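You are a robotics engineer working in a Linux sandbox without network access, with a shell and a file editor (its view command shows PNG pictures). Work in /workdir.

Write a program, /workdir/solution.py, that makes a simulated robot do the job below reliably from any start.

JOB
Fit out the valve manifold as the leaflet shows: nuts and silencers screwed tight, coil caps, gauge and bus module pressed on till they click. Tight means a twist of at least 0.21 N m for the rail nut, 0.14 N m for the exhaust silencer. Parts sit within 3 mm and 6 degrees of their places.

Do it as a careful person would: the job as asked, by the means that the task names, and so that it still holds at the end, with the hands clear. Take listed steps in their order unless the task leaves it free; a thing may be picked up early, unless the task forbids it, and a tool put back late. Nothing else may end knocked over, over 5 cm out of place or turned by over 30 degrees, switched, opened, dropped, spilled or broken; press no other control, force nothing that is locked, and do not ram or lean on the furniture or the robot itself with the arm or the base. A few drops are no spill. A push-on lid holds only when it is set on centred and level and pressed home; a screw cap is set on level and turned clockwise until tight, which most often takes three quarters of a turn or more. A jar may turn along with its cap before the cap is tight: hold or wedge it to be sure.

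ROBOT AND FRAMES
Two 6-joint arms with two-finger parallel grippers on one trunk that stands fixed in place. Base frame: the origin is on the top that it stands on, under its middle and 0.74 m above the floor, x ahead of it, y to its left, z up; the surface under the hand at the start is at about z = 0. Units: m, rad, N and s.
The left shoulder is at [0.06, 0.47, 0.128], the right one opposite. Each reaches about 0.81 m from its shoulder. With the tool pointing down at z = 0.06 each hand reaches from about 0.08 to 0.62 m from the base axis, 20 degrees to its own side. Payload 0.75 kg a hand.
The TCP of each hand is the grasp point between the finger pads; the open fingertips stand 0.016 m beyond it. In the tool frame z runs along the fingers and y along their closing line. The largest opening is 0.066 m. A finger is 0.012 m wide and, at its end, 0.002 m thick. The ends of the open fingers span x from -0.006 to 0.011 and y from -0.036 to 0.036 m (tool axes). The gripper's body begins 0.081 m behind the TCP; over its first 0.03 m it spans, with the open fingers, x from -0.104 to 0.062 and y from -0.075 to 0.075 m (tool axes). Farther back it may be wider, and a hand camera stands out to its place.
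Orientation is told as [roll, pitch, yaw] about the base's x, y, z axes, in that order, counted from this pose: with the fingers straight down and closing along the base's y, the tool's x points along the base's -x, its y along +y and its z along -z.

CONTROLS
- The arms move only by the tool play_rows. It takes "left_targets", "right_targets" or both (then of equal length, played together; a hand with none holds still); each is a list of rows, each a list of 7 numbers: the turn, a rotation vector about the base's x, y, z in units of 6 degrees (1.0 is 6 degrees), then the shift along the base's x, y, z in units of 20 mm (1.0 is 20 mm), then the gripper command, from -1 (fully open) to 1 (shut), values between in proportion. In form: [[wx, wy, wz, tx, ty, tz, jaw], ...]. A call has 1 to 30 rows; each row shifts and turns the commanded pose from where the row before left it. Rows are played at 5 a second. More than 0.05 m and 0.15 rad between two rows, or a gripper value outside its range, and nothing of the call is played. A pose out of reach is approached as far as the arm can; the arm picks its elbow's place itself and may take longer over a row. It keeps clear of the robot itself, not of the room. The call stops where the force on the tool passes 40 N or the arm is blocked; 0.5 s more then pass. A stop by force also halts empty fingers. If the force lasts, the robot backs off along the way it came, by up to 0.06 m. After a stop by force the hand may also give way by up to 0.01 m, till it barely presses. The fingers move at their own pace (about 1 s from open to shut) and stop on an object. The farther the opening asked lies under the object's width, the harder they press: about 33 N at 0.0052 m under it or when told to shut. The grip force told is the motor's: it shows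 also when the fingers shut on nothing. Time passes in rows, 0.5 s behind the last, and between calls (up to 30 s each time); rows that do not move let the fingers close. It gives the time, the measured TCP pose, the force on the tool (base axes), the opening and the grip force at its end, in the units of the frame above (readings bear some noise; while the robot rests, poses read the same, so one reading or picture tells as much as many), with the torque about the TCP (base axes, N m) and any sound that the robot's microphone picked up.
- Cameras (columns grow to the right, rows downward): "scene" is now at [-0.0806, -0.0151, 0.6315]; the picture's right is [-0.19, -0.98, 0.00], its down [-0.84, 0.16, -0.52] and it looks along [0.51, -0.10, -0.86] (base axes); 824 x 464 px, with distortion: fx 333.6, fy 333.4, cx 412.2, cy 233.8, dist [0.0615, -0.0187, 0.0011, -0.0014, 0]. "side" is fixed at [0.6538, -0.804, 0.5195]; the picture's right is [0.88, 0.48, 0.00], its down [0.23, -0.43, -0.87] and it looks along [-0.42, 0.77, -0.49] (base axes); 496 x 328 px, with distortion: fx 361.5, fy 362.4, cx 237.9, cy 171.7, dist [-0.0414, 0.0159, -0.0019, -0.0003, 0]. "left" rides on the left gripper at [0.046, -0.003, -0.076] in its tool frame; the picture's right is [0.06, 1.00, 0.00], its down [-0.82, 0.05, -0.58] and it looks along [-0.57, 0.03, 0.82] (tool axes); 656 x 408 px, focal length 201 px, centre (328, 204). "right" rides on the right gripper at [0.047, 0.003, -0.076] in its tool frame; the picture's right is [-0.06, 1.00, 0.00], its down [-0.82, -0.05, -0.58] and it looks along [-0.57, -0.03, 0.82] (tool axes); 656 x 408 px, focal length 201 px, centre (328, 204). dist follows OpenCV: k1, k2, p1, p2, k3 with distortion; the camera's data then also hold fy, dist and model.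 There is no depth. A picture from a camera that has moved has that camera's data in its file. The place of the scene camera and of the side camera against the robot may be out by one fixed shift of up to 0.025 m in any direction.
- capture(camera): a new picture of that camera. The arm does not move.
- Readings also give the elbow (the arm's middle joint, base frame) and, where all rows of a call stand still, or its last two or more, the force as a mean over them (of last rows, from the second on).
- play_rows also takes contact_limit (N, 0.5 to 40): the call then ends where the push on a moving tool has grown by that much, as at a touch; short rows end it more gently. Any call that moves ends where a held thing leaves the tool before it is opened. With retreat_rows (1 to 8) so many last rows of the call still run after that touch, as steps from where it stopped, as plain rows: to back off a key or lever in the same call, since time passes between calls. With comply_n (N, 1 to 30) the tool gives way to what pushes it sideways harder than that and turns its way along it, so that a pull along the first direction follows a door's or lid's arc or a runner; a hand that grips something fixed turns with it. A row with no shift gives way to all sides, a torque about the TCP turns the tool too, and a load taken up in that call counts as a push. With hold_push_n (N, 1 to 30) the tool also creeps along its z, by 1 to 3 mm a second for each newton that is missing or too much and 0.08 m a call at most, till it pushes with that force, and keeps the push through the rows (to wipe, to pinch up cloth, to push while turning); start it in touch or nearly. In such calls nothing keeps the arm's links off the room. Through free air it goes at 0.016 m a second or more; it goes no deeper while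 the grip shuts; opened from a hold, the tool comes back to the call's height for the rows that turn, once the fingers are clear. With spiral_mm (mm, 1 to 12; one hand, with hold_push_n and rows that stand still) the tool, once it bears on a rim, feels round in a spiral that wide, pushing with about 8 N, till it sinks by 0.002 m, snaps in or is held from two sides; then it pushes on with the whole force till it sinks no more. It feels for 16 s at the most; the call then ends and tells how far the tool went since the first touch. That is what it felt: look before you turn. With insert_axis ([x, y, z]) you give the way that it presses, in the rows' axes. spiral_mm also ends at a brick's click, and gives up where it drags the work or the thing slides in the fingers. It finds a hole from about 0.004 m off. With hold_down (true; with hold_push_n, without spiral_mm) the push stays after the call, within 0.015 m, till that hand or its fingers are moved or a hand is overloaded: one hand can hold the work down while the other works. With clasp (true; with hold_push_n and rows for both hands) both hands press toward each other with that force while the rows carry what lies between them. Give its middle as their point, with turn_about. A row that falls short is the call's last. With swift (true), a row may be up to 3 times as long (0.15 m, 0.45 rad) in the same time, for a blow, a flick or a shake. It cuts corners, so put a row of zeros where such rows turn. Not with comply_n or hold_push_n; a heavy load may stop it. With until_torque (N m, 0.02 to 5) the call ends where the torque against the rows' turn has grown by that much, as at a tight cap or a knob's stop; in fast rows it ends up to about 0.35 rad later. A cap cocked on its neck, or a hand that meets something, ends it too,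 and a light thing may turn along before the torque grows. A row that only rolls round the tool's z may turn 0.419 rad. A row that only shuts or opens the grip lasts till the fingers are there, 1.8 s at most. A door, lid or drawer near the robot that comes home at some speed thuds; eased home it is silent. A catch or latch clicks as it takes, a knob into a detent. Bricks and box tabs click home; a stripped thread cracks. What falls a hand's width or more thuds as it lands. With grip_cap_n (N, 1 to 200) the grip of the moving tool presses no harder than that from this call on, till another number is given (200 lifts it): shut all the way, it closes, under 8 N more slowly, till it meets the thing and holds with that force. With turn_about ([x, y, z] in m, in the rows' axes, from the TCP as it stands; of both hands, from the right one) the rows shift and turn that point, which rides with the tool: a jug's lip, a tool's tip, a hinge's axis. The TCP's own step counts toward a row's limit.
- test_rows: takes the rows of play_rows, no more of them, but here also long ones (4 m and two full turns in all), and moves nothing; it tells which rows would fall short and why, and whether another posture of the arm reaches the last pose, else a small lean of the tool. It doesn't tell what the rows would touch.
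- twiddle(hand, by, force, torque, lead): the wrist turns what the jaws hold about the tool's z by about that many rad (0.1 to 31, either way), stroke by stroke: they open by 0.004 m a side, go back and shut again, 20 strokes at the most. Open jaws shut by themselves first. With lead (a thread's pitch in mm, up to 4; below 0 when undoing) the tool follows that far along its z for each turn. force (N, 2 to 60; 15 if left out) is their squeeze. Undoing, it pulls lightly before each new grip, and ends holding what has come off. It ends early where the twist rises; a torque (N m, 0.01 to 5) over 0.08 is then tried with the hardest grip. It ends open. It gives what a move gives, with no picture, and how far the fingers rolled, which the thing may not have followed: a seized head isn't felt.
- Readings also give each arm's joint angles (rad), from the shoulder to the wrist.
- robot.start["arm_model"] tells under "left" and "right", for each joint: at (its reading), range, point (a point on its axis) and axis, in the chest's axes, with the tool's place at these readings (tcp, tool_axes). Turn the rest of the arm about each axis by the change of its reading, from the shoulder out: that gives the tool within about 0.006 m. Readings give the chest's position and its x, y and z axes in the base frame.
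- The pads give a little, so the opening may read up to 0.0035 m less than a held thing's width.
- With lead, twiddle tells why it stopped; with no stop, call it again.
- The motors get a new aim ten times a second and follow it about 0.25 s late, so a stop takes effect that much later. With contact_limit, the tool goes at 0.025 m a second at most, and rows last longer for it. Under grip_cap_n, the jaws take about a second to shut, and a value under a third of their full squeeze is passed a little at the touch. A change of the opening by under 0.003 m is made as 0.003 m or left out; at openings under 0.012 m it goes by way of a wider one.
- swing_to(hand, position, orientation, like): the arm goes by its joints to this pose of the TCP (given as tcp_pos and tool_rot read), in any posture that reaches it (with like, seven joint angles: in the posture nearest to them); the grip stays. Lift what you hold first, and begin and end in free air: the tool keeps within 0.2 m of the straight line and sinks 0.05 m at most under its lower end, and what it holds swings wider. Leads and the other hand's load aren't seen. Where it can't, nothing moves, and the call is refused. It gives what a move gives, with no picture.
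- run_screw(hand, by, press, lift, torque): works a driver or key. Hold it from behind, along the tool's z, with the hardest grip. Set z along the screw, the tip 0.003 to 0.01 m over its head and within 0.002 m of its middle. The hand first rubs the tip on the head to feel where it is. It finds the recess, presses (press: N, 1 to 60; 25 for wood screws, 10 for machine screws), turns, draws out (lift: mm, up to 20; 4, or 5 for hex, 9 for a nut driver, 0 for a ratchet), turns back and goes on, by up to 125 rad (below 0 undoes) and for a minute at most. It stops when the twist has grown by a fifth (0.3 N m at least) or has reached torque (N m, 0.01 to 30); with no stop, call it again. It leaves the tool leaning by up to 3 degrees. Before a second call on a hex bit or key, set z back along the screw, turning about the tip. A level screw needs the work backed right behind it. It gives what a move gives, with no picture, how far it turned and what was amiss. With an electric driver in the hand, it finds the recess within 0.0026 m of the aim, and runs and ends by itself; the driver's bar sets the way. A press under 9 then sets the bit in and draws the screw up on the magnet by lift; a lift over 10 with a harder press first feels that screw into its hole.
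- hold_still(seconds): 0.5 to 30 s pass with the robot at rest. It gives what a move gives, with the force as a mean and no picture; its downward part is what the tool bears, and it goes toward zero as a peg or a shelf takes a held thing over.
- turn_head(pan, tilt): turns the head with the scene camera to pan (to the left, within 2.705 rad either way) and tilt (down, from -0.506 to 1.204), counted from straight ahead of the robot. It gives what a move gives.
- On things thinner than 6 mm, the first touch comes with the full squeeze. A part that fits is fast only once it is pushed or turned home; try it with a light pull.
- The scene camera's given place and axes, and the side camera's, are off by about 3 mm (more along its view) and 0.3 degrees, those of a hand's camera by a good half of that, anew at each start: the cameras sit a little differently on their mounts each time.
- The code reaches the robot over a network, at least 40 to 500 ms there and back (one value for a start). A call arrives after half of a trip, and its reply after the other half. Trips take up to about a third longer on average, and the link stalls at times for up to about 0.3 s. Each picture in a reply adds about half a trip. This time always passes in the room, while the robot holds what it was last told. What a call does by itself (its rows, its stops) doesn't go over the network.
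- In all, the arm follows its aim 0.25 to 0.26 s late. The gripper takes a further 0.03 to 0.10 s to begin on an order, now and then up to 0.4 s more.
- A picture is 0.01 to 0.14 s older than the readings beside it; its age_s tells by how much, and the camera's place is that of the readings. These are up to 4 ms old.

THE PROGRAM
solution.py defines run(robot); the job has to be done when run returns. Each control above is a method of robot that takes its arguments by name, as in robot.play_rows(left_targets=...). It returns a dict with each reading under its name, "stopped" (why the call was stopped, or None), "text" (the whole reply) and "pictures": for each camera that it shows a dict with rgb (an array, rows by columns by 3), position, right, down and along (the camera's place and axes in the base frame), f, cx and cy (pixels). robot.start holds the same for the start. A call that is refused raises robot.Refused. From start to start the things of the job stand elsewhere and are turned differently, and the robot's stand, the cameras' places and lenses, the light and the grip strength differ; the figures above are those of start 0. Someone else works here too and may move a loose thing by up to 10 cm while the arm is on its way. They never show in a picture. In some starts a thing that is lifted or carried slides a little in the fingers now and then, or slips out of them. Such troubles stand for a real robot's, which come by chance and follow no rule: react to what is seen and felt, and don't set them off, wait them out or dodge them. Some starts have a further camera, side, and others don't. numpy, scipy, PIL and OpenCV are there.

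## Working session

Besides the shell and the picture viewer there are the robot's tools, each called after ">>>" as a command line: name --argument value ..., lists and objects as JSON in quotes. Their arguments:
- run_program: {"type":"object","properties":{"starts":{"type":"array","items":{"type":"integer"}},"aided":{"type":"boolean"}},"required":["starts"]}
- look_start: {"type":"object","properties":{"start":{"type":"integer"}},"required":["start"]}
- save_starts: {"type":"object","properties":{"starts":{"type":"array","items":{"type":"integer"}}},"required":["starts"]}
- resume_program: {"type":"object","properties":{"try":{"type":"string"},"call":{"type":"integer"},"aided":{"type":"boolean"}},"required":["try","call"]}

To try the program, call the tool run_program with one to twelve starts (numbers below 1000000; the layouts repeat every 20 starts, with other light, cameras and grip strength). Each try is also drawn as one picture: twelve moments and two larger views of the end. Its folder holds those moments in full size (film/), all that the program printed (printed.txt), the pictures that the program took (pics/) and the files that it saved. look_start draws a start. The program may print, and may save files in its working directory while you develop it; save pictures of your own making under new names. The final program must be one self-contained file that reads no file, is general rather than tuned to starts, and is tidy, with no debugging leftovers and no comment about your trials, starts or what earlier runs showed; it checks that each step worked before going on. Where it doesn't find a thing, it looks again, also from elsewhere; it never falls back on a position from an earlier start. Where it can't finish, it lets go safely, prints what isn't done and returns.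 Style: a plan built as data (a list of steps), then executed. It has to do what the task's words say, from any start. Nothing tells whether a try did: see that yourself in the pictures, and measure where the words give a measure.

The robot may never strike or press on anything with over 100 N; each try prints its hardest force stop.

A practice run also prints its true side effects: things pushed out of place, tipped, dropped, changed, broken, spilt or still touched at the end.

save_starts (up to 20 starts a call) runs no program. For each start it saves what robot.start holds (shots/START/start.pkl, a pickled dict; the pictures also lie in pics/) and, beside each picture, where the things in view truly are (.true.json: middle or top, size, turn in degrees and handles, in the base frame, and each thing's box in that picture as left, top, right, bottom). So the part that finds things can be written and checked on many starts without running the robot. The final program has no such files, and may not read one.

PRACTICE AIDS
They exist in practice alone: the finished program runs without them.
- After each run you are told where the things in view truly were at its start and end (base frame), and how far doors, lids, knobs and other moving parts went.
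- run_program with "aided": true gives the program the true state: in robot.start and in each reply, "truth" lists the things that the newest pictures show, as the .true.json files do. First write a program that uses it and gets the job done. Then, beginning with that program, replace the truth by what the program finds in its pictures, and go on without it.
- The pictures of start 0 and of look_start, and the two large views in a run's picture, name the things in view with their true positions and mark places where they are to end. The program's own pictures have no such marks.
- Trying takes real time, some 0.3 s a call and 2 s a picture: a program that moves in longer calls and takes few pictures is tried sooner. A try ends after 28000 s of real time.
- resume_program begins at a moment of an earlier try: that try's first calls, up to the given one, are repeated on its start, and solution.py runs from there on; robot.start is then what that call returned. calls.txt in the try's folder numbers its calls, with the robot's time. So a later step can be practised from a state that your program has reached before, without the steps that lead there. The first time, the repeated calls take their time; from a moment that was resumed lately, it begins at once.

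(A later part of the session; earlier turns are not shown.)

```bash
cd /workdir && cat src/f_search.py src/g_bench.py src/h_grasp.py
```

```text
# ------------------------------------------------------------------------------------ searching

NO_TURN = np.eye(3, dtype="f4")[None]
CELL = 2.5 * MM
LOOKALIKES = {"black": ("black", "slate"), "metal": ("metal", "slate", "white", "black"),
              "brass": ("brass", "yellow"), "yellow": ("brass", "yellow")}


def find_manifold(picture):
    """The manifold's pose in a picture of the whole table, or None."""
    poses = [pose(rot_z(-90 * DEG), (x, y, 0))
             for x in np.arange(0.2, 0.5, 0.08) for y in np.arange(-0.24, 0.25, 0.08)]
    rough = scan(picture, MANIFOLD, poses, [], 0.044, 0.004)[:3]
    poses = [T @ pose(rot_z(angle * DEG)) for _, T in rough for angle in range(-6, 7, 2)]
    best = scan(picture, MANIFOLD, poses, [], 0.01, 0.002)[0][1]
    sighting = Sighting(MANIFOLD, best, leeway((0, 0, 2), (10, 10, 0)))
    match(picture, [sighting], leeway(0.3, 6), spans=(3, 2))
    return sighting.pose if sighting.support > 0.6 else None


def find_leaflet(picture, manifold):
    """The pose of the leaflet, which stands behind the manifold."""
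    poses = [manifold @ pose(rot_z(angle * DEG), (x, 0.235, 0))
             for x in np.arange(-0.24, 0.25, 0.06) for angle in (-6, -2, 2, 6)]
    best = scan(picture, LEAFLET, poses, [], 0.04, 0.005)[0][1]
    sighting = Sighting(LEAFLET, best, leeway((0, 0, 3), (8, 8, 0)))
    match(picture, [sighting], spans=(4, 2))
    return sighting.pose


def exposure(picture, shape, T, others):
    """The share of a shape that lies in the picture with nothing before it."""
    points = apply(inverse(picture.pose) @ T, shape.edges[::4, 0])
    ranges = cast(picture.in_view(others + [(shape, T)]), np.zeros(3), unit(points))
    free = (ranges[3] == len(others)) | (ranges[0] > norm(points, axis=1) - MM)
    return np.mean(free & picture.holds(picture.project(points)) & (points[:, 2] > 0.02))


def refine(picture, shape, T, others, freedom):
    """Matches one shape to a picture; gives how well it fits, from 0 to 1, and its pose."""
    sighting = Sighting(shape, T, freedom)
    match(picture, [sighting] + [Sighting(*other, trust=0) for other in others], spans=(4, 2))
    gap = np.hypot(1.5, picture.focal[0] * 1.2 * MM / norm(T[:3, 3] - picture.pose[:3, 3]))
    colours, _ = best_turn(picture, [(shape, sighting.pose)] + others, NO_TURN, gap)
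    shown = sighting.extent / (sighting.extent + 1.5)
    return shown * np.sqrt(colours * sighting.support), sighting.pose


STANDING, TUMBLED = leeway((0.3, 0.3, 8), (5, 5, 0.4)), leeway((3, 3, 8), (5, 5, 0.8))


def spun(T, shape, angle):
    """A pose turned about the upright through its shape's middle."""
    return nudge(np.r_[UP * angle, 0, 0, 0], apply(T, shape.middle)) @ T


def best_fit(picture, shape, poses, others, reach):
    """The best fit of a shape that lies within reach of one of some rough poses."""
    others = picture.behind_or_before(shape, poses[0], others)
    fine = 2.5 * MM / shape.radius
    fits = []
    for _, rough in scan(picture, shape, poses, others, reach, 3 * MM)[:2]:
        nearby = [spun(rough, shape, k * fine) for k in (0, -1, 1)]
        T = scan(picture, shape, nearby, others, 4.5 * MM, 1.5 * MM)[0][1]
        fits.append(refine(picture, shape, T, others, TUMBLED if lean(T) > 0.1 else STANDING))
    return max(fits, key=lambda fit: fit[0])


def patches(picture, kind, manifold, placed):
    """Yields places on the table that show a kind's colour for no known reason, clearest first.

    Each comes as a pose; for the rail it also tells the direction.
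    """
    leaflet = [pair for pair in placed if pair[0] is LEAFLET]
    shown = ("black", "white", "metal") if kind is GAUGE else (kind.colour,)
    known = picture.cover(placed, LOOKALIKES.get(shown[-1], shown)) | picture.cover(leaflet)
    odd = ((picture.shares[[COLOUR[name] for name in shown]].max(0) > 0.8) & ~known).astype("f4")
    x, y = np.meshgrid(np.arange(-0.64, 0.64, CELL), np.arange(-0.40, 0.38, CELL))
    ground = np.stack([x, y, DECK * MM * ((np.abs(x) < 0.145) & (np.abs(y) < 0.073))], -1)
    seen = apply(inverse(picture.pose) @ manifold, ground * [1, 1, 0] + kind.shape.middle * UP)
    uv = picture.project(seen)
    plan = sample(odd, uv) * picture.holds(uv) * (seen[..., 2] > 0.02)
    size = max(3, round(0.8 * (kind.shape.high - kind.shape.low)[:2].min() / CELL))
    if kind is RAIL:
        angles = np.arange(0, 180, 3) * DEG
        along, across = np.meshgrid(*[np.arange(-54, 55)] * 2)
        bars = [(np.abs(across * np.cos(a) - along * np.sin(a)) < 3) & (np.hypot(along, across) < 54)
                for a in angles]
        layers = (cv2.filter2D(plan, -1, bar.astype("f4") / bar.sum()) for bar in bars)
    else:
        angles, layers = [0], [cv2.blur(plan, (size, size)) - 0.8 * cv2.blur(plan, (33, 33))]
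    density, direction = np.zeros_like(plan), np.zeros_like(plan)
    for angle, layer in zip(angles, layers):
        direction[layer > density], density = angle, np.maximum(density, layer)
    density = cv2.GaussianBlur(density, (0, 0), 1.5)
    for _ in range(3 * kind.count + 6):
        row, column = np.unravel_index(density.argmax(), density.shape)
        if density[row, column] < 0.16:
            return
        cv2.circle(density, (int(column), int(row)), 9, 0, -1)
        yield manifold @ pose(rot_z(direction[row, column]), ground[row, column] * [1, 1, 0])


def identify(picture, kind, spot, others, fallen):
    """The best fit of a kind of part at a spot, either upright or fallen over."""
    if kind is RAIL:
        steps = [pose(rot_z(angle * DEG)) @ shift(x)
                 for x in (0, -0.04, 0.04, -0.08, 0.08) for angle in (0, -2.5, 2.5)]
    else:
        steps = [pose(rot_z(angle * DEG)) for angle in range(0, 360 // (1 if fallen else kind.folds), 15)]
    rests = kind.rests[1:] if fallen else kind.rests[:1]
    poses = [spot @ step @ rest for rest in rests for step in steps]
    return best_fit(picture, kind.shape, poses, others, 0.03 if kind is GAUGE else 0.021)


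# ----------------------------------------------------------------------------------- the bench

@dataclass(eq=False)
class Part:
    kind: Kind
    pose: np.ndarray
    seen_from: float = 1.0
    fitted: bool = False
    missed_from: tuple = ()

    @property
    def middle(self):
        return apply(self.pose, self.kind.shape.middle)


@dataclass(eq=False)
class Seat:
    """A place for a part, as a pose in the manifold's frame.

    Coming down, the part meets it at the height entry. It then sinks to the height rest, and the
    remainder of the way it has to be pressed or screwed.
    """
    name: str
    kind: Kind
    place: np.ndarray
    entry: float = 0.0
    rest: float = 0.0


def misfit(kind, T, goal):
    """How far a part at T is from a goal pose: aside, above and turned."""
    local, (*aside, above) = inverse(goal) @ T, T[:3, 3] - goal[:3, 3]
    turn = wrap(heading(local), 2 * np.pi / kind.folds) * (kind.folds != ROUND)
    return norm(aside), above, np.hypot(lean(local), turn)


class Bench:
    """What is known of the things on the table, kept up to date from the pictures."""

    CLOSE = 0.24
    SURE, LIKELY = 0.8, 0.55

    def __init__(self, arms, manifold, leaflet):
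        self.arms = arms
        self.calibration = Calibration(arms, manifold)
        self.leaflet = inverse(manifold) @ leaflet
        self.parts = []
        self.ruled_out = []
        self.upset = {GAUGE}

    @property
    def manifold(self):
        return self.calibration.manifold

    def lying(self):
        return [part for part in self.parts if all(part is not arm.load for arm in self.arms)]

    def loose(self, kind=None):
        return [part for part in self.lying() if not part.fitted and kind in (None, part.kind)]

    def placed(self, but=None):
        """Everything that stands on the table, as (shape, pose) pairs."""
        return ([(MANIFOLD, self.manifold), (RACK, self.manifold),
                 (LEAFLET, self.manifold @ self.leaflet), (TRUNK, np.eye(4))]
                + [(part.kind.shape, part.pose) for part in self.lying() if part is not but])

    def obstacles(self, but=None):
        return self.placed(but) + [(WALLS, self.manifold)]

    def goal(self, seat):
        return self.manifold @ seat.place

    def sits(self, seat, T):
        """Whether a part at T rests in a seat."""
        aside, above, turned = misfit(seat.kind, T, self.goal(seat))
        return aside < 3.5 * MM and above < seat.rest + 2.5 * MM and turned < 7 * DEG

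    def forget(self, part):
        self.parts.remove(part)
        self.ruled_out.append(part)

    def locate(self, picture, part, freedom=leeway(3, 3)):
        """Corrects the pose of a part that may be tilted; tells whether it is there."""
        others = picture.behind_or_before(part.kind.shape, part.pose, self.placed(but=part))
        score, T = refine(picture, part.kind.shape, part.pose, others, freedom)
        log('  locate', part.kind.name, '%.2f' % score, off(T, part.pose), truth_near(part.kind.name, T[:3, 3]))  # DEV
        if score > 0.5:
            part.pose = T
        return score > 0.5

    def look(self, arm, touching=False):
        """A picture from a hand, which also tells where the hand is and how it holds its load."""
        picture = arm.picture(self.placed())
        if arm.load:
            picture.riders.append((arm.load.kind.shape, inverse(arm.mount) @ arm.hold))
        self.find_hand(arm, picture)
        if arm.load:
            picture.riders.pop()
            self.find_load(arm, picture, touching)
        keep(picture, self, arm)  # DEV
        return picture

    def find_hand(self, arm, picture):
        """Improves the calibration if the picture shows enough of the manifold."""
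        if norm(arm.tool[:2, 3] - self.manifold[:2, 3]) > 0.27:
            return
        freedom, pivot = self.calibration.freedom(arm), arm.tool[:3, 3]
        spread = norm(freedom[:3], 2) + norm(freedom[3:], 2) / 0.2
        if spread > 2 * DEG:
            turn_to_fit(picture, self.placed()[:1], min(1.2 * spread, 14 * DEG))
        sightings = [Sighting(*pair, trust=pair[0] is MANIFOLD) for pair in self.placed()]
        match(picture, sightings, freedom, pivot, spans=(9, 5) if spread > 2 * DEG else (5,))
        pivot = (picture.pose @ inverse(arm.nominal_mount))[:3, 3]
        doubt = match(picture, sightings, leeway(2, 6), pivot, spans=(3, 2))
        tw = twist_between(arm.tool, picture.pose @ inverse(arm.mount))  # DEV
        log('  hand sup %.2f ext %.0f' % (sightings[0].support, sightings[0].extent), 'innov', tw[:3] / DEG, tw[3:] / MM, 'sd', np.sqrt(np.diag(doubt))[3:] / MM * 10)  # DEV
        if sightings[0].support > 0.8 and sightings[0].extent > 150:
            before = self.manifold
            arm.bloom += 0.3 * (picture.bloom - arm.bloom)
            self.calibration.add(arm, picture.pose, doubt)
            for part in self.parts:
                part.pose = self.manifold @ inverse(before) @ part.pose
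        picture.pose, picture.bloom = arm.tool @ arm.mount, arm.bloom

    def find_load(self, arm, picture, touching):
        """Finds how the part sits in the fingers, where it may have slid or swung.

        A part that is touching its seat shows badly, so then only a clear change counts.
        """
        shape, tool = arm.load.kind.shape, arm.tool
        sliding = np.kron(np.eye(2), tool[:3, :3]) @ leeway((1, 3, 1), (1.5, 0.5, 1.2))
        others = picture.behind_or_before(shape, tool @ arm.hold, self.placed())

        def fit(T, freedom=sliding):
            sighting = Sighting(shape, T, freedom, trust=0.3)
            match(picture, [sighting] + [Sighting(*other, trust=0) for other in others])
            return sighting

        def colours(T):
            return best_turn(picture, [(shape, T)] + others, NO_TURN, 4)[0]

        def merit(sighting):
            return sighting.support ** 2 * sighting.extent * (1.35 if sighting is expected else 1)

        best = expected = fit(tool @ arm.hold, None if touching else sliding)
        if expected.support < 0.85:
            slid = [tool @ nudge(np.r_[0, a * DEG, 0, x * MM, 0, z * MM], UP * 0.01) @ arm.hold
                    for a in range(-24, 25, 12) for x in range(-8, 9, 4) for z in range(-8, 9, 4)]
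            rivals = sorted(slid, key=colours)[-4:] + [tool @ arm.hold]
            best = max(expected, *map(fit, rivals), key=merit)
        tw = twist_between(arm.hold, inverse(tool) @ best.pose)  # DEV
        log('  load sup %.2f>%.2f ext %.0f' % (expected.support, best.support, best.extent), 'change', tw[:3] / DEG, tw[3:] / MM)  # DEV
        if best.support > 0.55:
            arm.hold = inverse(tool) @ best.pose

    def overview(self, data):
        """A picture from a fixed camera, with the camera's place corrected by the manifold."""
        picture = Picture(data, placed=self.placed())
        turn_to_fit(picture, self.placed()[:1], 2.5 * DEG)
        middle = picture.pixels(self.manifold[:3, 3])
        picture.pose = camera_pose(data)
        picture.pose[:3, 3] += self.manifold[:3, 3] - picture.on_level(middle, self.manifold[2, 3])[0]
        bodies = [pair for arm in self.arms for pair in arm.body()]
        sightings = [Sighting(*pair, trust=pair[0] is MANIFOLD) for pair in self.placed() + bodies]
        match(picture, sightings, leeway(0.3, 10), spans=(4, 2))
        picture.riders = picture.in_view(bodies)
        keep(picture, self, None)  # DEV
        return picture

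    def survey(self, picture, within=2.0):
        """Checks the loose parts that a picture shows from near enough, and seeks missing ones."""
        eye = picture.pose[:3, 3]
        for part in sorted(self.loose(), key=lambda part: norm(part.middle - eye)):
            if norm(part.middle - eye) < within:
                self.check(picture, part)
        for kind in KINDS:
            if self.missing(kind):
                self.seek(picture, kind, within)

    def missing(self, kind):
        return max(kind.count - sum(part.kind is kind for part in self.parts), 0)

    def check(self, picture, part):
        """Corrects the pose of a loose part, or forgets the part if it isn't there."""
        shape, distance = part.kind.shape, norm(part.middle - picture.pose[:3, 3])
        others = picture.behind_or_before(shape, part.pose, self.placed(but=part), 0.06)
        if exposure(picture, shape, part.pose, others) < 0.6:
            return
        score, T = best_fit(picture, shape, [part.pose], others, 0.012)
        if self.credit(part.kind, score, T) < (self.SURE if distance < self.CLOSE else self.LIKELY):
            spot = pose(rot_z(heading(part.pose)), [*part.middle[:2], self.manifold[2, 3]])
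            score, T = self.recognise(picture, part.kind, spot, others, (score, T))
        log('  check', part.kind.name, '%.2f d=%.2f' % (score, distance), T[:3, 3] / MM, 'moved', (T[:3, 3] - part.pose[:3, 3]) / MM, 'lean %.0f' % (lean(T) / DEG))  # DEV
        if score > self.LIKELY:
            if distance < max(self.CLOSE, part.seen_from):
                part.pose, part.seen_from = T, distance
        elif distance < self.CLOSE or score < 0.35:
            self.forget(part)

    def credit(self, kind, score, T):
        """A fit's score, less what speaks against a part having fallen over."""
        return score - (lean(T) > 20 * DEG) * (0.06 if kind in self.upset else 0.2)

    def recognise(self, picture, kind, spot, others, *fits):
        """The most credible fit of a kind of part at a spot, counting in some known fits."""
        upright = identify(picture, kind, spot, others, fallen=False)
        close = norm(spot[:3, 3] - picture.pose[:3, 3]) < self.CLOSE
        if kind in self.upset or close and upright[0] < self.SURE:
            fits += (identify(picture, kind, spot, others, fallen=True),)
        return max((upright, *fits), key=lambda fit: self.credit(kind, *fit))

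    def seek(self, picture, kind, within):
        """Adds the likeliest parts of a kind that a picture shows."""
        eye, placed, fits = picture.pose[:3, 3], self.placed(), []
        for spot in patches(picture, kind, self.manifold, placed):
            distance = norm(spot[:3, 3] - eye)
            taken = [T[:3, 3] for score, T in fits if score > 0.65]
            if distance > self.CLOSE:
                taken += [part.middle for part in self.ruled_out if part.kind is kind]
            if distance < within and all(norm(spot[:2, 3] - p[:2]) > kind.shape.radius for p in taken):
                fits.append(self.recognise(picture, kind, spot, placed))
            if sum(score > self.SURE for score, _ in fits) >= self.missing(kind):
                break
        for score, T in sorted(fits, key=lambda fit: -fit[0]):
            part = Part(kind, T, norm(T[:3, 3] - eye))
            if score > self.LIKELY and self.missing(kind) and gap_to(part.middle[None], self.placed()) > 4 * MM:
                self.parts.append(part)
                log('  found', kind.name, '%.2f' % score, T[:3, 3] / MM, 'lean %.0f' % (lean(T) / DEG))  # DEV


# -------------------------------------------------------------------------------------- grasps

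@dataclass
class Grasp:
    """How an arm takes a part to a seat; hold is the part's pose in the tool frame."""
    arm: Arm
    width: float
    hold: np.ndarray
    pick: np.ndarray
    pick_opening: float
    seat: Seat
    drop_opening: float
    cost: float


def hand_gap(tool, opening, placed):
    """How near the gripper comes to the table or to any of the placed shapes."""
    points = apply(tool, HAND_POINTS + HAND_SIDES * opening)
    table = (points[:, 2] - HAND_MARGINS).min()
    return table if table < -2 * MM else min(gap_to(points, placed, HAND_MARGINS), table)


def awkwardness(arm, tools):
    """A cost for each of an array of tool poses; infinite where the arm can't work so."""
    strain, slant = arm.strain(tools), np.arccos(np.clip(-tools[..., 2, 2], -1, 1))
    usable = (strain < 1) & (slant < 62 * DEG) & (np.abs(tools[..., 2, 1]) < 0.5)
    roll = backward(arm.shoulder, tools)[..., 5]
    cost = strain ** 2 + slant + slant ** 2 + 8 * np.abs(tools[..., 2, 1]) + 0.02 * roll ** 2
    return np.where(usable, cost, np.inf)


class Planner:
    """Works out how to take one part to a seat, if need be by way of other places."""

    PITCHES = (*range(-180, 180, 15), -52, -38, -8, 8, 38, 52)
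    # Beside a wall the fingers come in canted; the part lines up with them as they shut.
    CANTS = np.array([0, -9, 9, -18, 18]) * DEG
    # By how many mm each finger may stand off the part, the room that it then needs, and the cost.
    PICK_SPARES = ((9, 2.0, 0), (6, 1.5, 0.4), (3.5, 1, 1.2), (2.5, -1, 6))
    DROP_SPARES = ((5, 2.0, 0), (3.5, 1, 0.2), (2.5, 0, 1))
    EASY, HOPELESS = 4, 50

    def __init__(self, bench, part):
        self.bench, self.part, self.kind = bench, part, part.kind
        self.placed, self.known = bench.obstacles(but=part), {}
        self.turns = self.kind.twins(np.eye(4))
        holds = []
        for (place, axis, width, dislike), flip, pitch, depth in itertools.product(
                self.kind.grips, (0, 180), self.PITCHES, (8, 12)):
            R = rot_z((flip + 90 * (axis != "y")) * DEG) @ DOWNWARD @ rot_y(pitch * DEG)
            canted = [pose(R @ rot_x(cant), np.array(place) * MM)
                      @ shift(z=-(depth + abs(cant) * (width / 2 + 4)) * MM) for cant in self.CANTS]
            holds.append((canted, width * MM, dislike + depth / 4 - 2))
        self.tools, self.widths, self.dislikes = map(np.array, zip(*holds))

    def room_to_open(self, tool, width, spares):
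        """The widest opening for which the fingers have room, and a cost for having little."""
        key = (tool.round(4) + 0.0).tobytes(), spares
            self.known[key] = None, np.inf
            shut = hand_gap(tool, width, self.placed)
            for spare, least, cost in spares:
                opening = min(width + 2 * spare * MM, WIDEST)
                if shut > least * MM and hand_gap(tool, opening, self.placed) > least * MM:
                    self.known[key] = opening, cost
                    break

    def roomiest(self, tools, costs, width, spares, limit):
        """The cost, index and opening of the cheapest of some tool poses, counting their room."""
        best = np.inf, None, None
        for k in np.argsort(costs):
            if costs[k] >= min(limit, best[0]):
                break
            opening, extra = self.room_to_open(tools[k], width, spares)
            if costs[k] + extra < best[0]:
                best = costs[k] + extra, k, opening
        return best

    def grasp(self, start, seats, limit=HOPELESS):
        """The easiest way to take the part from a pose to one of some seats, or None."""
        seats = self.twins(seats)
        picks = (start @ self.turns @ self.tools[:, :, None]).reshape(len(self.tools), -1, 4, 4)
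        drops = np.array([self.bench.goal(seat) for seat in seats]) @ self.tools[:, :1]
        best = None
        for arm in self.bench.arms:
            travel = 0.1 * norm(picks[..., :3, :] - arm.tool[:3], axis=(-2, -1))
            pick_costs = awkwardness(arm, picks) + travel + self.dislikes[:, None]
            for tool in self.part.missed_from:
                pick_costs += norm((picks - tool)[..., :3, :] * [1, 1, 1, 8], axis=(-2, -1)) < 0.3
            drop_costs = 1.5 * awkwardness(arm, drops)
            bounds = pick_costs.min(1) + drop_costs.min(1)
            for hold in np.argsort(bounds):
                if bounds[hold] >= limit:
                    break
                width = self.widths[hold]
                cost, pick, pick_opening = self.roomiest(
                    picks[hold], pick_costs[hold], width, self.PICK_SPARES, limit)
                extra, drop, drop_opening = self.roomiest(
                    drops[hold], drop_costs[hold], width, self.DROP_SPARES, limit - cost)
                if cost + extra < limit:
                    limit = cost + extra
                    held = inverse(self.tools[hold, 0])
                    best = Grasp(arm, width, held, picks[hold, pick], pick_opening, seats[drop],
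                                 drop_opening, limit)
        return best

    def twins(self, seats):
        return [replace(seat, place=seat.place @ turn) for seat in seats for turn in self.turns]

    @cached_property
    def free_spots(self):
        """Some clear places on the table: between the arms, and in easy reach of each."""
        level = self.bench.manifold[2, 3]
        grid = np.mgrid[0.1:0.5:0.02, -0.44:0.45:0.02, level:level + 1].reshape(3, -1).T
        probes = grid + UP * 4 * MM
        room = np.min([shape.distance(apply(inverse(T), probes)) for shape, T in self.placed], 0)
        cramped = 3 * np.maximum(0.055 - room + min(self.kind.shape.radius, 0.05), 0)
        ranges = np.array([norm((grid - arm.shoulder)[:, :2], axis=1) for arm in self.bench.arms])
        spots = []
        for cost in (ranges.max(0), *(np.abs(ranges - 0.38) + 0.2 * np.abs(grid[:, 1]))):
            cost = np.where(room > 0.04, cost + cramped, np.inf)
            for _ in range(2):
                if np.isfinite(cost.min()):
                    spots.append(grid[cost.argmin()])
                    cost[norm(grid - spots[-1], axis=1) < 0.07] = np.inf
        return [inverse(self.bench.manifold) @ shift(*spot) for spot in spots]

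    def on_table(self, rests, angles):
        """Seats on the table in which the part has room."""
        seats = [Seat("the table", self.kind, spot @ pose(rot_z(angle * DEG)) @ rest)
                 for spot in self.free_spots for rest in rests for angle in angles]
        points = self.kind.shape.edges[::5, 0]
        return [seat for seat in seats
                if gap_to(apply(self.bench.goal(seat), points), self.placed) > 0.01]

    @cached_property
    def stands(self):
        """Seats in which the part can be set down upright; one with a stem needs a hole."""
        if not self.kind.stem:
            return self.on_table(self.kind.rests[:1], range(0, 360 // self.kind.folds, 30))
        holes = [np.r_[at, RACK_TOP] * MM for at in RACK_HOLES]
        others = [part.middle for part in self.bench.lying() if part is not self.part]
        return [Seat("the rack", self.kind, shift(*hole - UP * self.kind.stem), self.kind.stem)
                for hole in holes
                if all(norm((p - apply(self.bench.manifold, hole))[:2]) > 0.04 for p in others)]

    @cached_property
    def beds(self):
        """Seats in which the part can be laid down in other ways."""
        return self.on_table(self.kind.rests[1:], range(0, 360, 45))

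    def by_way_of(self, stops, seats, limit=HOPELESS):
        """The first grasp of the easiest way to some seats that leads over one of some stops."""
        best = None
        for stop in stops if seats else ():
            first = self.grasp(self.part.pose, [stop], limit)
            second = first and self.grasp(self.bench.goal(stop), seats, limit - first.cost)
            if second:
                limit = first.cost + second.cost
                best = replace(first, cost=limit)
        return best

    def first_move(self, seat):
        """The grasp with which to begin taking the part to a seat, or None."""
        direct = self.grasp(self.part.pose, [seat])
        if direct and direct.cost < self.EASY:
            return direct
        return (self.by_way_of(self.stands, [seat], direct.cost - 1 if direct else self.HOPELESS)
                or direct
                or self.by_way_of(self.beds, [seat] + self.stands[::2])
                or self.by_way_of(self.beds[::3], self.beds[::7]))

    def spare_seat(self, arm):
        """A seat in which an arm can leave the part as it now holds it, and the opening there."""
        for seats in map(self.twins, (self.stands, self.beds)):
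            tools = np.array([self.bench.goal(seat) @ inverse(arm.hold) for seat in seats])
            costs = awkwardness(arm, tools) if seats else []
            for k in np.argsort(costs)[:np.isfinite(costs).sum()]:
                opening, _ = self.room_to_open(tools[k], arm.opening + 2 * MM, self.DROP_SPARES)
                if opening:
                    return seats[k], opening
        raise Trouble(f"there is nowhere to leave the {self.kind.name}")
```

```bash
cd /workdir && cat src/i_handling.py src/j_fitting.py src/k_plan.py
```

```text
# ------------------------------------------------------------------------------------ handling

def raised(T, height):
    return shift(z=height) @ T


class Handler:
    """Moves the arms about the bench: to look, to pick parts up and to bring them somewhere."""

    HEADROOM = 0.108
    # Views of the manifold for the calibration: (mm along it, distance, roll, tilt out, tilt aside).
    VIEWS = ((80, 0.24, -55, 5, 0), (70, 0.19, -140, 10, 0), (90, 0.19, -40, 0, 20),
             (50, 0.19, 40, 25, 0), (80, 0.19, 125, 10, -15))

    def __init__(self, robot):
        self.robot = robot
        self.arms = [Arm(robot, name) for name in SHOULDERS]
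        self.bench = None

    def get_bearings(self):
        """Finds the manifold, calibrates both arms against it and surveys the table."""
        for arm in self.arms:
            arm.follow(arm.route(arm.tool, self.parking(arm), 0.2))
        data = self.robot.capture(camera="scene")["pictures"]["scene"]
        manifold = find_manifold(Picture(data))
        if manifold is None:
            raise Trouble("the manifold is not in sight")
        self.bench = Bench(self.arms, manifold, find_leaflet(Picture(data), manifold))
        for arm in self.arms:
            arm.elbow_room = 0.17 + manifold[1, 3] * np.sign(arm.shoulder[1])
            self.calibrate(arm)
        picture = self.bench.overview(self.robot.capture(camera="scene")["pictures"]["scene"])
        self.bench.leaflet = inverse(self.bench.manifold) @ find_leaflet(picture, self.bench.manifold)
        self.bench.survey(picture)

    def calibrate(self, arm):
        side = np.sign(arm.shoulder[1])
        for along, distance, roll, *tilt in self.VIEWS:
            target = apply(self.bench.manifold, [-side * along * MM, 0, DECK * MM])
            T = arm.viewpoint(target, distance, side * roll * DEG, np.array(tilt) * DEG)
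            self.travel(arm, arm.eased(raised(T, max(0.125 - T[2, 3], 0))))
            self.bench.look(arm)
        self.park(arm)

    @staticmethod
    def parking(arm):
        return pose(DOWNWARD, arm.shoulder * [1, 0.95, 0] + [0.3, 0, 0.25])

    def park(self, arm):
        if norm(arm.tool[:3, 3] - self.parking(arm)[:3, 3]) > 0.05:
            self.travel(arm, self.parking(arm))

    def stand_clear(self):
        for arm in self.arms if self.bench else ():
            self.park(arm)

    def travel(self, arm, goal):
        """Takes a hand, with its load, over everything on the table to a pose."""
        for other in self.arms:
            if other is not arm and norm(goal - self.parking(arm)) > 0:
                self.park(other)
        start, placed = arm.tool, self.bench.obstacles()
        load = apply(arm.hold, arm.load.kind.shape.corners) if arm.load else HAND_POINTS[:6]
        height = self.HEADROOM + max(-(load @ T[2, :3]).min() for T in (start, goal))

        def gap(path):
            return min(min(hand_gap(T, arm.jaw, placed), gap_to(apply(T, load), placed)) for T in path)

        wanted = min(12 * MM, gap([start, goal]) - 2 * MM)
        ways = [arm.route(start, goal, height + extra, inset)
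                for extra in (0, 0.08) for inset in (0, 0.12)]
        if norm(twist_between(start, goal) / np.repeat([1.0, 0.05], 3)) < 1:
            ways.insert(0, arm.sweep(start, goal))
        way = next((way for way in ways if gap(way) > wanted), None) or max(ways, key=gap)
        if not arm.follow(way):
            arm.relax()
            raise Trouble(f"the {arm.name} arm was stopped on its way")

    def view(self, target, distance=0.17):
        """A picture of a point from the hand that gets there more easily, or None."""
        options = [(arm, arm.viewpoint(target, distance, roll * DEG, (tilt * DEG, 0)), tilt)
                   for arm in self.arms for roll in range(-120, 121, 60)
                   for tilt in range(-30, 61, 15)]
        options.sort(key=lambda o: o[0].strain(o[1]) + abs(o[2]) / 30 + 0.1 * norm(o[1] - o[0].tool))
        for arm, T, _ in options:
            if arm.strain(T) < 1 and hand_gap(T, WIDEST, self.bench.obstacles()) > 0.015:
                self.travel(arm, T)
                arm.set_jaw(WIDEST)
                return self.bench.look(arm)
        return None

    def survey_near(self, target, distance=0.17):
        picture = self.view(target, distance)
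        if picture:
            self.bench.survey(picture, within=1.5 * distance)

    def survey_all(self, camera):
        self.stand_clear()
        self.bench.survey(self.bench.overview(self.robot.capture(camera=camera)["pictures"][camera]))

    def surveys(self, kind):
        """Surveys one place after another, the likeliest first, and pauses after each."""
        bench = self.bench
        for part in [part for part in bench.ruled_out if part.kind is kind][-1:]:
            yield self.survey_near(part.middle * [1, 1, 0], 0.23)
        for camera in sorted({"scene", "side"} & set(self.robot.start["pictures"])):
            yield self.survey_all(camera)
        for part in bench.loose():
            alike = part.kind.colour in LOOKALIKES.get(kind.colour, [kind.colour])
            if alike and part.seen_from > bench.CLOSE:
                yield self.survey_near(part.middle)
        for x, y in itertools.product(np.linspace(-0.48, 0.48, 7), (-0.18, 0, 0.18)):
            yield self.survey_near(apply(bench.manifold, [x, y, 0]), 0.23)

    def search(self, kind):
        """Looks about till all parts of a kind are known; those that turn up are seen from near."""
        bench, known = self.bench, list(self.bench.parts)
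        for _ in self.surveys(kind) if bench.missing(kind) else ():
            for part in bench.loose(kind):
                if part not in known and part.seen_from > bench.CLOSE:
                    self.survey_near(part.middle)
            if not bench.missing(kind):
                return

    def choose(self, seat):
        """The loose part that is best taken to a seat, and the first grasp of it."""
        bench = self.bench
        self.search(seat.kind)

        def effort(planner):
            grasp = planner.grasp(planner.part.pose, [seat])
            in_the_way = gap_to(planner.part.middle[None], bench.placed()[:1]) < 0.03
            return not (in_the_way and planner.part.middle[2] > DECK * MM), grasp.cost if grasp else np.inf

        for planner in sorted((Planner(bench, part) for part in bench.loose(seat.kind)), key=effort):
            grasp = planner.first_move(seat)
            if grasp:
                log('  choose', grasp.arm.name, 'cost %.1f' % grasp.cost, grasp.seat.name, planner.part.pose[:3, 3] / MM, 'slant %.0f' % (180 - lean(grasp.pick) / DEG))  # DEV
                return planner.part, grasp
        for part in bench.loose(seat.kind):
            bench.forget(part)
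        raise Trouble(f"no {seat.kind.name} was found that can be gripped")

    def approach(self, part, grasp):
        """Brings a hand over a part and has a close look; gives the grasp as it then has to be."""
        bench, name = self.bench, part.kind.name
        for looks in range(5):
            arm = grasp.arm
            over = arm.eased(raised(grasp.pick, max(0.04, 0.075 - grasp.pick[2, 3])))
            miss = twist_between(arm.tool, over)
            if looks and norm(miss[3:]) < 0.015 and norm(miss[:3]) < 0.3:
                return grasp
            self.travel(arm, over)
            arm.set_jaw(max(grasp.pick_opening, 0.05))
            part.seen_from = 1.0
            bench.survey(bench.look(arm), within=0.22)
            if part in bench.parts and part.seen_from > bench.CLOSE:
                self.survey_near(part.middle)
            if part not in bench.parts:
                raise Trouble(f"the {name} is not where it was")
            grasp = Planner(bench, part).grasp(part.pose, [grasp.seat])
            if grasp is None:
                raise Trouble(f"the {name} can't be gripped as planned")
        raise Trouble(f"the {name} can't be made out")

    def pick(self, part, grasp):
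        """Picks a part up; gives the grasp that was used."""
        grasp = self.approach(part, grasp)
        arm, over = grasp.arm, grasp.arm.tool
        arm.set_jaw(grasp.pick_opening)
        arm.settle(raised(grasp.pick, min(0.026, over[2, 3] - grasp.pick[2, 3])), 1.5 * MM)
        arm.settle(grasp.pick, 0.9 * MM)
        log('  pick miss', twist_between(grasp.pick, arm.tool)[3:] / MM, 'cost %.1f' % grasp.cost)  # DEV
        miss = apply(inverse(arm.tool), grasp.pick[:3, 3])
        if norm(miss) < 4 * MM:
            arm.set_jaw(0)
            if abs(arm.opening + 1.5 * MM - grasp.width) < 4 * MM:
                arm.load, arm.hold = part, shift(*miss * [1, 0, 1]) @ grasp.hold
                return grasp
            arm.set_jaw(grasp.pick_opening)
        arm.move(over)
        part.missed_from += (grasp.pick,)
        self.bench.upset.add(part.kind)
        raise Trouble(f"the fingers missed the {part.kind.name}")

    def lower(self, arm, seat):
        """Brings the load over a seat and lowers it till it rests on something."""
        bench, shape = self.bench, seat.kind.shape
        foot = shape.corners[shape.corners[:, 2] < MM]

        def at(height):
            return raised(bench.goal(seat), height) @ inverse(arm.hold)

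        def miss():
            return apply(arm.tool @ arm.hold, foot) - apply(bench.goal(seat), foot)

        self.travel(arm, arm.eased(at(seat.entry + 18 * MM)))
        for height in (12, 7):
            bench.look(arm)
            arm.move(at(seat.entry + height * MM))
        bench.look(arm)
        for height in np.geomspace(4, 1.2, 6 if seat.entry else 1):
            arm.move(at(seat.entry + height * MM))
            if norm(miss()[:, :2], axis=1).max() < 0.4 * MM + shape.radius / 400:
                break
        log('  hover', off(arm.tool @ arm.hold, bench.goal(seat)), 'slant %.0f' % (180 - lean(arm.tool) / DEG))  # DEV
        count = 2 + int((seat.entry - seat.rest) / (3 * MM))
        for height in np.linspace(seat.entry - MM, seat.rest - 2 * MM, count):
            moved = arm.move(at(height), free=False)
            log('   down', off(arm.tool @ arm.hold, bench.goal(seat)), 'to %.1f' % (height / MM))  # DEV
            if not moved or miss()[:, 2].mean() > height + 3 * MM:
                break

    def is_in(self, arm, seat):
        """Looks whether the load has gone into a seat."""
        self.bench.look(arm, touching=True)
        log('  lowered', seat.kind.name, self.bench.sits(seat, arm.tool @ arm.hold), off(arm.tool @ arm.hold, self.bench.goal(seat)), truth_near(seat.kind.name, arm.tool[:3, 3]))  # DEV
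        return self.bench.sits(seat, arm.tool @ arm.hold)

    def insert(self, arm, seat):
        """Puts the load into a seat, feeling round for the way in if it catches on the rim."""
        clicks = arm.clicks
        for width in (0, 3, 4, 0, 6, 8):
            self.lower(arm, seat)
            if not seat.entry or arm.clicks > clicks or self.is_in(arm, seat):
                return
            if width:
                arm.play([arm.row()] * 2, hold_push_n=6, spiral_mm=width, insert_axis=[0, 0, -1])
                if arm.clicks > clicks or self.is_in(arm, seat):
                    return
            arm.relax()
        raise Trouble(f"the {seat.kind.name} does not go into {seat.name}")

    def withdraw(self, arm, opening):
        """Opens the fingers and lifts them clear."""
        arm.load = None
        arm.relax()
        arm.set_jaw(opening)
        near = raised(arm.tool, 0.02)
        arm.follow(straight(arm.tool, near, 0.01) + straight(near, arm.eased(raised(near, 0.025))))

    def let_go(self, arm, opening):
        """Leaves the load where it is and looks how it has come to rest."""
        part, part.pose = arm.load, arm.tool @ arm.hold
        self.withdraw(arm, opening)
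        picture = self.bench.look(arm)
        if not self.bench.locate(picture, part):
            self.bench.check(picture, part)

    def recover(self):
        """Frees both hands after some trouble."""
        for arm in self.arms:
            if arm.dropped:
                arm.dropped.pose = arm.tool @ arm.hold
                self.bench.forget(arm.dropped)
                self.bench.upset.add(arm.dropped.kind)
                arm.dropped = None
                arm.relax()
                arm.move(arm.eased(raised(arm.tool, 0.04)))
            elif arm.load:
                seat, opening = Planner(self.bench, arm.load).spare_seat(arm)
                self.insert(arm, seat)
                self.let_go(arm, opening)


# ------------------------------------------------------------------------------------- fitting

class Fitter(Handler):
    """Carries out the steps of the plan; each raises Trouble unless it is seen or felt to work."""

    PUSHES = (6, 12, 17, 22, 26, 30)
    STROKE = 4.7
    WRIST_FRICTION = 0.08
    # For each thread: its pitch, and the twist that makes it tight.
    THREADS = {NUT: (1.25 * MM, 0.21), SILENCER: (1.0 * MM, 0.14)}

    def __init__(self, robot):
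        super().__init__(robot)
        self.fitted, self.clicks_before, self.tried = {}, {}, set()

    @property
    def clicks(self):
        return sum(arm.clicks for arm in self.arms)

    def confirm(self, seat, part):
        """Notes that a part sits in a seat, if it does."""
        part.fitted = part in self.bench.parts and self.bench.sits(seat, part.pose)
        self.fitted[seat] = part
        log('  confirm', seat.name, part.fitted, off(part.pose, self.bench.goal(seat)))  # DEV
        if not part.fitted:
            del self.fitted[seat]
            raise Trouble(f"the {seat.kind.name} does not sit right on {seat.name}")

    def look_into(self, seat):
        """Looks whether an earlier try has left a part in a seat after all."""
        bench, known = self.bench, self.bench.parts
        part = Part(seat.kind, raised(bench.goal(seat), seat.rest), bench.CLOSE)
        picture = self.view(part.middle)
        bench.parts = [other for other in known if other.kind is not seat.kind
                       or norm(other.middle - part.middle) > 0.02] + [part]
        if picture and bench.locate(picture, part, leeway(1, 1)) and bench.sits(seat, part.pose):
            self.confirm(seat, part)
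        else:
            bench.parts = known
        self.tried.remove(seat)

    def set_on(self, seat):
        """Fetches a part and puts it in its seat, with a push if it is one that clicks."""
        if seat in self.tried:
            self.look_into(seat)
        for _ in range(6):
            if seat in self.fitted:
                return
            part, grasp = self.choose(seat)
            grasp = self.pick(part, grasp)
            arm, arrived = grasp.arm, grasp.seat.name == seat.name
            if arrived:
                self.tried.add(seat)
            self.insert(arm, grasp.seat)
            if arrived and seat in self.clicks_before and self.push(arm, seat):
                part.pose = self.bench.goal(grasp.seat)
                self.withdraw(arm, grasp.drop_opening)
            else:
                self.let_go(arm, grasp.drop_opening)
            if arrived:
                self.confirm(seat, part)
        raise Trouble(f"the {seat.kind.name} can't be turned the right way")

    def clicked(self, seat):
        return self.clicks > self.clicks_before[seat]

    def push(self, arm, seat):
        """Pushes down, harder and harder; tells whether the part in a seat clicks."""
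        T = raised(arm.tool, -1.5 * MM)
        for force in self.PUSHES:
            if self.clicked(seat) or not arm.follow([T], free=False, push=force):
                break
            log('   pushed', force)  # DEV
        return self.clicked(seat)

    def upright_over(self, seat, height):
        """The arm that best reaches a seat from straight above, and its tool's pose there."""
        T = raised(self.bench.goal(seat), height) @ pose(rot_z(90 * DEG) @ DOWNWARD)
        return min(self.arms, key=lambda arm: norm(T[:3, 3] - arm.shoulder)), T

    def press_on(self, seat):
        """Puts a part on and presses it till it clicks, if need be with the shut fingertips."""
        self.clicks_before.setdefault(seat, self.clicks)
        if seat not in self.fitted:
            self.set_on(seat)
        if self.clicked(seat):
            return
        top = 1 - cast([(seat.kind.shape, np.eye(4))], UP, -UP[None])[0][0] + FINGERTIP
        arm, T = self.upright_over(seat, top)
        T = arm.eased(T, FINGERTIP)
        self.travel(arm, arm.eased(raised(T, 0.03)))
        arm.set_jaw(0)
        self.bench.look(arm)
        for height in (12, 7, 4):
            arm.move(raised(T, height * MM))
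        arm.move(raised(T, -MM), free=False)
        self.push(arm, seat)
        self.withdraw(arm, 0)
        if not self.clicked(seat):
            self.inspect(seat)
            raise Trouble(f"the {seat.kind.name} does not click")

    def height_on(self, seat, arm):
        """Looks how far a screwed part still is from the end of its thread."""
        part = self.fitted[seat]
        if not self.bench.locate(self.bench.look(arm), part, leeway(0, (0.2, 0.2, 2))):
            self.withdraw(arm, arm.jaw)
            self.inspect(seat)
            raise Trouble(f"the {seat.kind.name} can't be made out")
        return part.pose[2, 3] - self.bench.goal(seat)[2, 3]

    def strokes(self, seat):
        """Grips a screwed part anew for one stroke after another; yields the arm and the turn left."""
        (*_, level), _, width, _ = seat.kind.grips[0]
        part, opening = self.fitted[seat], (width + 10) * MM
        height = part.pose[2, 3] - self.bench.goal(seat)[2, 3]
        part.pose = raised(self.bench.goal(seat), height)
        arm, _ = self.upright_over(seat, 0)

        def gripping():
            T = self.upright_over(seat, height + (level + 8) * MM)[1]
            return T @ pose(rot_z(-self.STROKE / 2 - arm.joints_for(T)[5]))

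        self.travel(arm, arm.eased(raised(gripping(), 0.035)))
        arm.set_jaw(opening)
        height = self.height_on(seat, arm)
        arm.settle(raised(gripping(), 0.026), 1.5 * MM)
        arm.move(raised(gripping(), 2 * MM), 0.01)
        for _ in range(16):
            height = self.height_on(seat, arm)
            arm.settle(gripping(), 0.6 * MM)
            log('  grip', 'height %.2f' % (height / MM), off(arm.tool, gripping()))  # DEV
            arm.set_jaw(0)
            arm.follow([raised(arm.tool, -0.5 * MM)], free=False, push=3 * (height > seat.rest - MM))
            yield arm, opening, 2 * np.pi * height / self.THREADS[seat.kind][0]
            arm.relax()
            arm.set_jaw(opening)
            arm.roll(-self.STROKE / 2 - arm.joints[5])
        self.withdraw(arm, opening)
        raise Trouble(f"the {seat.kind.name} does not get tight")

    def run_down(self, seat):
        """Screws a nut down to just short of the rail, which it would lever up if it bore alone."""
        for arm, opening, left in self.strokes(seat):
            turn = min(left - 5, self.STROKE)
            if turn < 0.5 or not arm.roll(turn, until_torque=0.15) and left < 8 or turn < self.STROKE:
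                self.withdraw(arm, opening)
                return

    def tighten(self, seat):
        """Screws a part down till it has twice withstood the twist that makes it tight."""
        stiff = 0
        for arm, opening, left in self.strokes(seat):
            if not stiff:
                turn, step = (self.STROKE, 0.4) if left > self.STROKE + 4 else (3.5, 0.12)
                if arm.roll(turn, step, until_torque=0.15):
                    continue
            stiff = stiff + 1 if self.withstands(arm, self.THREADS[seat.kind][1]) else 0
            if stiff >= 2 and left < 9:
                self.withdraw(arm, opening)
                return

    def withstands(self, arm, torque):
        """Turns on little by little; tells whether the twist gets over a torque and stays there."""
        twists = [0, 0]
        for _ in range(8):
            arm.roll(0.07)
            twists.append(arm.twist - self.WRIST_FRICTION)
            if np.mean(twists[-3:]) > torque:
                return True
        return False

    def inspect(self, *seats):
        """Looks whether the parts still sit in their seats."""
        bench, picture = self.bench, None
        for seat in sorted(seats, key=lambda seat: seat.place[0, 3]):
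            part = self.fitted[seat]
            if (picture is None or norm(part.middle - picture.pose[:3, 3]) > 0.2
                    or exposure(picture, seat.kind.shape, part.pose, bench.placed(but=part)) < 0.7):
                picture = self.view(part.middle)
            if picture and not bench.locate(picture, part, leeway(1.5, 2)):
                bench.check(picture, part)
            self.confirm(seat, part)


# ------------------------------------------------------------------------------------ the plan

def seat_for(kind, name, at, level, entry, rest=0):
    return Seat(name, kind, shift(*np.r_[at, DECK + level] * MM), entry * MM, rest * MM)


LINE_UP = (BLUE_VALVE, GREEN_VALVE, BLUE_VALVE, PLATE, GREEN_VALVE, BLUE_VALVE)
STATION_SEATS = [seat_for(kind, f"station {k + 1}", STATIONS[k], 0, 7)
                 for k, kind in enumerate(LINE_UP)]
RAIL_SEAT = seat_for(RAIL, "the studs", np.mean(STUDS, axis=0), 34, 24)
NUT_SEATS = [seat_for(NUT, f"stud {k + 1}", at, 46, 12, 8.3) for k, at in enumerate(STUDS)]
SILENCER_SEATS = [seat_for(SILENCER, f"exhaust {k + 1}", at, -9, 9, 3.7)
                  for k, at in enumerate(PORTS[1:])]
PRESSED_SEATS = [seat_for(BUS_MODULE, "the connector", np.add(CONNECTOR, (-1.1, -0.2)), 0, 7.7, 3),
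                 seat_for(GAUGE, "the gauge port", PORTS[0], -8, 8.5, 1),
                 *(seat_for(CAP, f"coil {k + 1}", (x, y + 15), 29, 8, 1)
                   for k, (x, y) in enumerate(STATIONS) if LINE_UP[k] is not PLATE)]

# Each step is an action followed by the seats that it concerns.
PLAN = [
    (Fitter.get_bearings,),
    *((Fitter.set_on, seat) for seat in STATION_SEATS),
    (Fitter.inspect, *STATION_SEATS),
    (Fitter.set_on, RAIL_SEAT),
    (Fitter.set_on, NUT_SEATS[0]),
    (Fitter.run_down, NUT_SEATS[0]),
    (Fitter.set_on, NUT_SEATS[1]),
    (Fitter.tighten, NUT_SEATS[1]),
    (Fitter.tighten, NUT_SEATS[0]),
    *((action, seat) for seat in SILENCER_SEATS for action in (Fitter.set_on, Fitter.tighten)),
    *((Fitter.press_on, seat) for seat in PRESSED_SEATS),
]
TRIES = 8


def describe(step):
    action, *seats = step
    return " ".join([action.__name__.replace("_", " "),
                     ", ".join(f"{seat.kind.name} ({seat.name})" for seat in seats)]).strip()


def attempt(fitter, action, *seats):
    """Frees the hands if need be and carries out an action; tells whether it worked."""
    log('=====', describe((action, *seats)))  # DEV
    try:
        fitter.recover()
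        action(fitter, *seats)
        return True
    except (Trouble, fitter.robot.Refused) as trouble:
        print(f"{describe((action, *seats[:1]))}: {trouble}")
        log('TROUBLE', trouble)  # DEV
        return False


def run(robot):
    robot = Spy(robot)  # DEV
    fitter, done, tries = Fitter(robot), [], Counter()
    while len(done) < len(PLAN):
        step = next(step for step in PLAN if step not in done)
        tries[step] += 1
        if tries[step] > TRIES:
            break
        if attempt(fitter, *step):
            done.append(step)
        done = [step for step in done if all(seat in fitter.fitted for seat in step[1:])]
    any(attempt(fitter, Fitter.stand_clear) for _ in range(3))
    undone = [step for step in PLAN if step not in done]
    undone = undone[:2]  # DEV
    print("Not done: " + "; ".join(map(describe, undone)) if undone else "The manifold is fitted out.")
```

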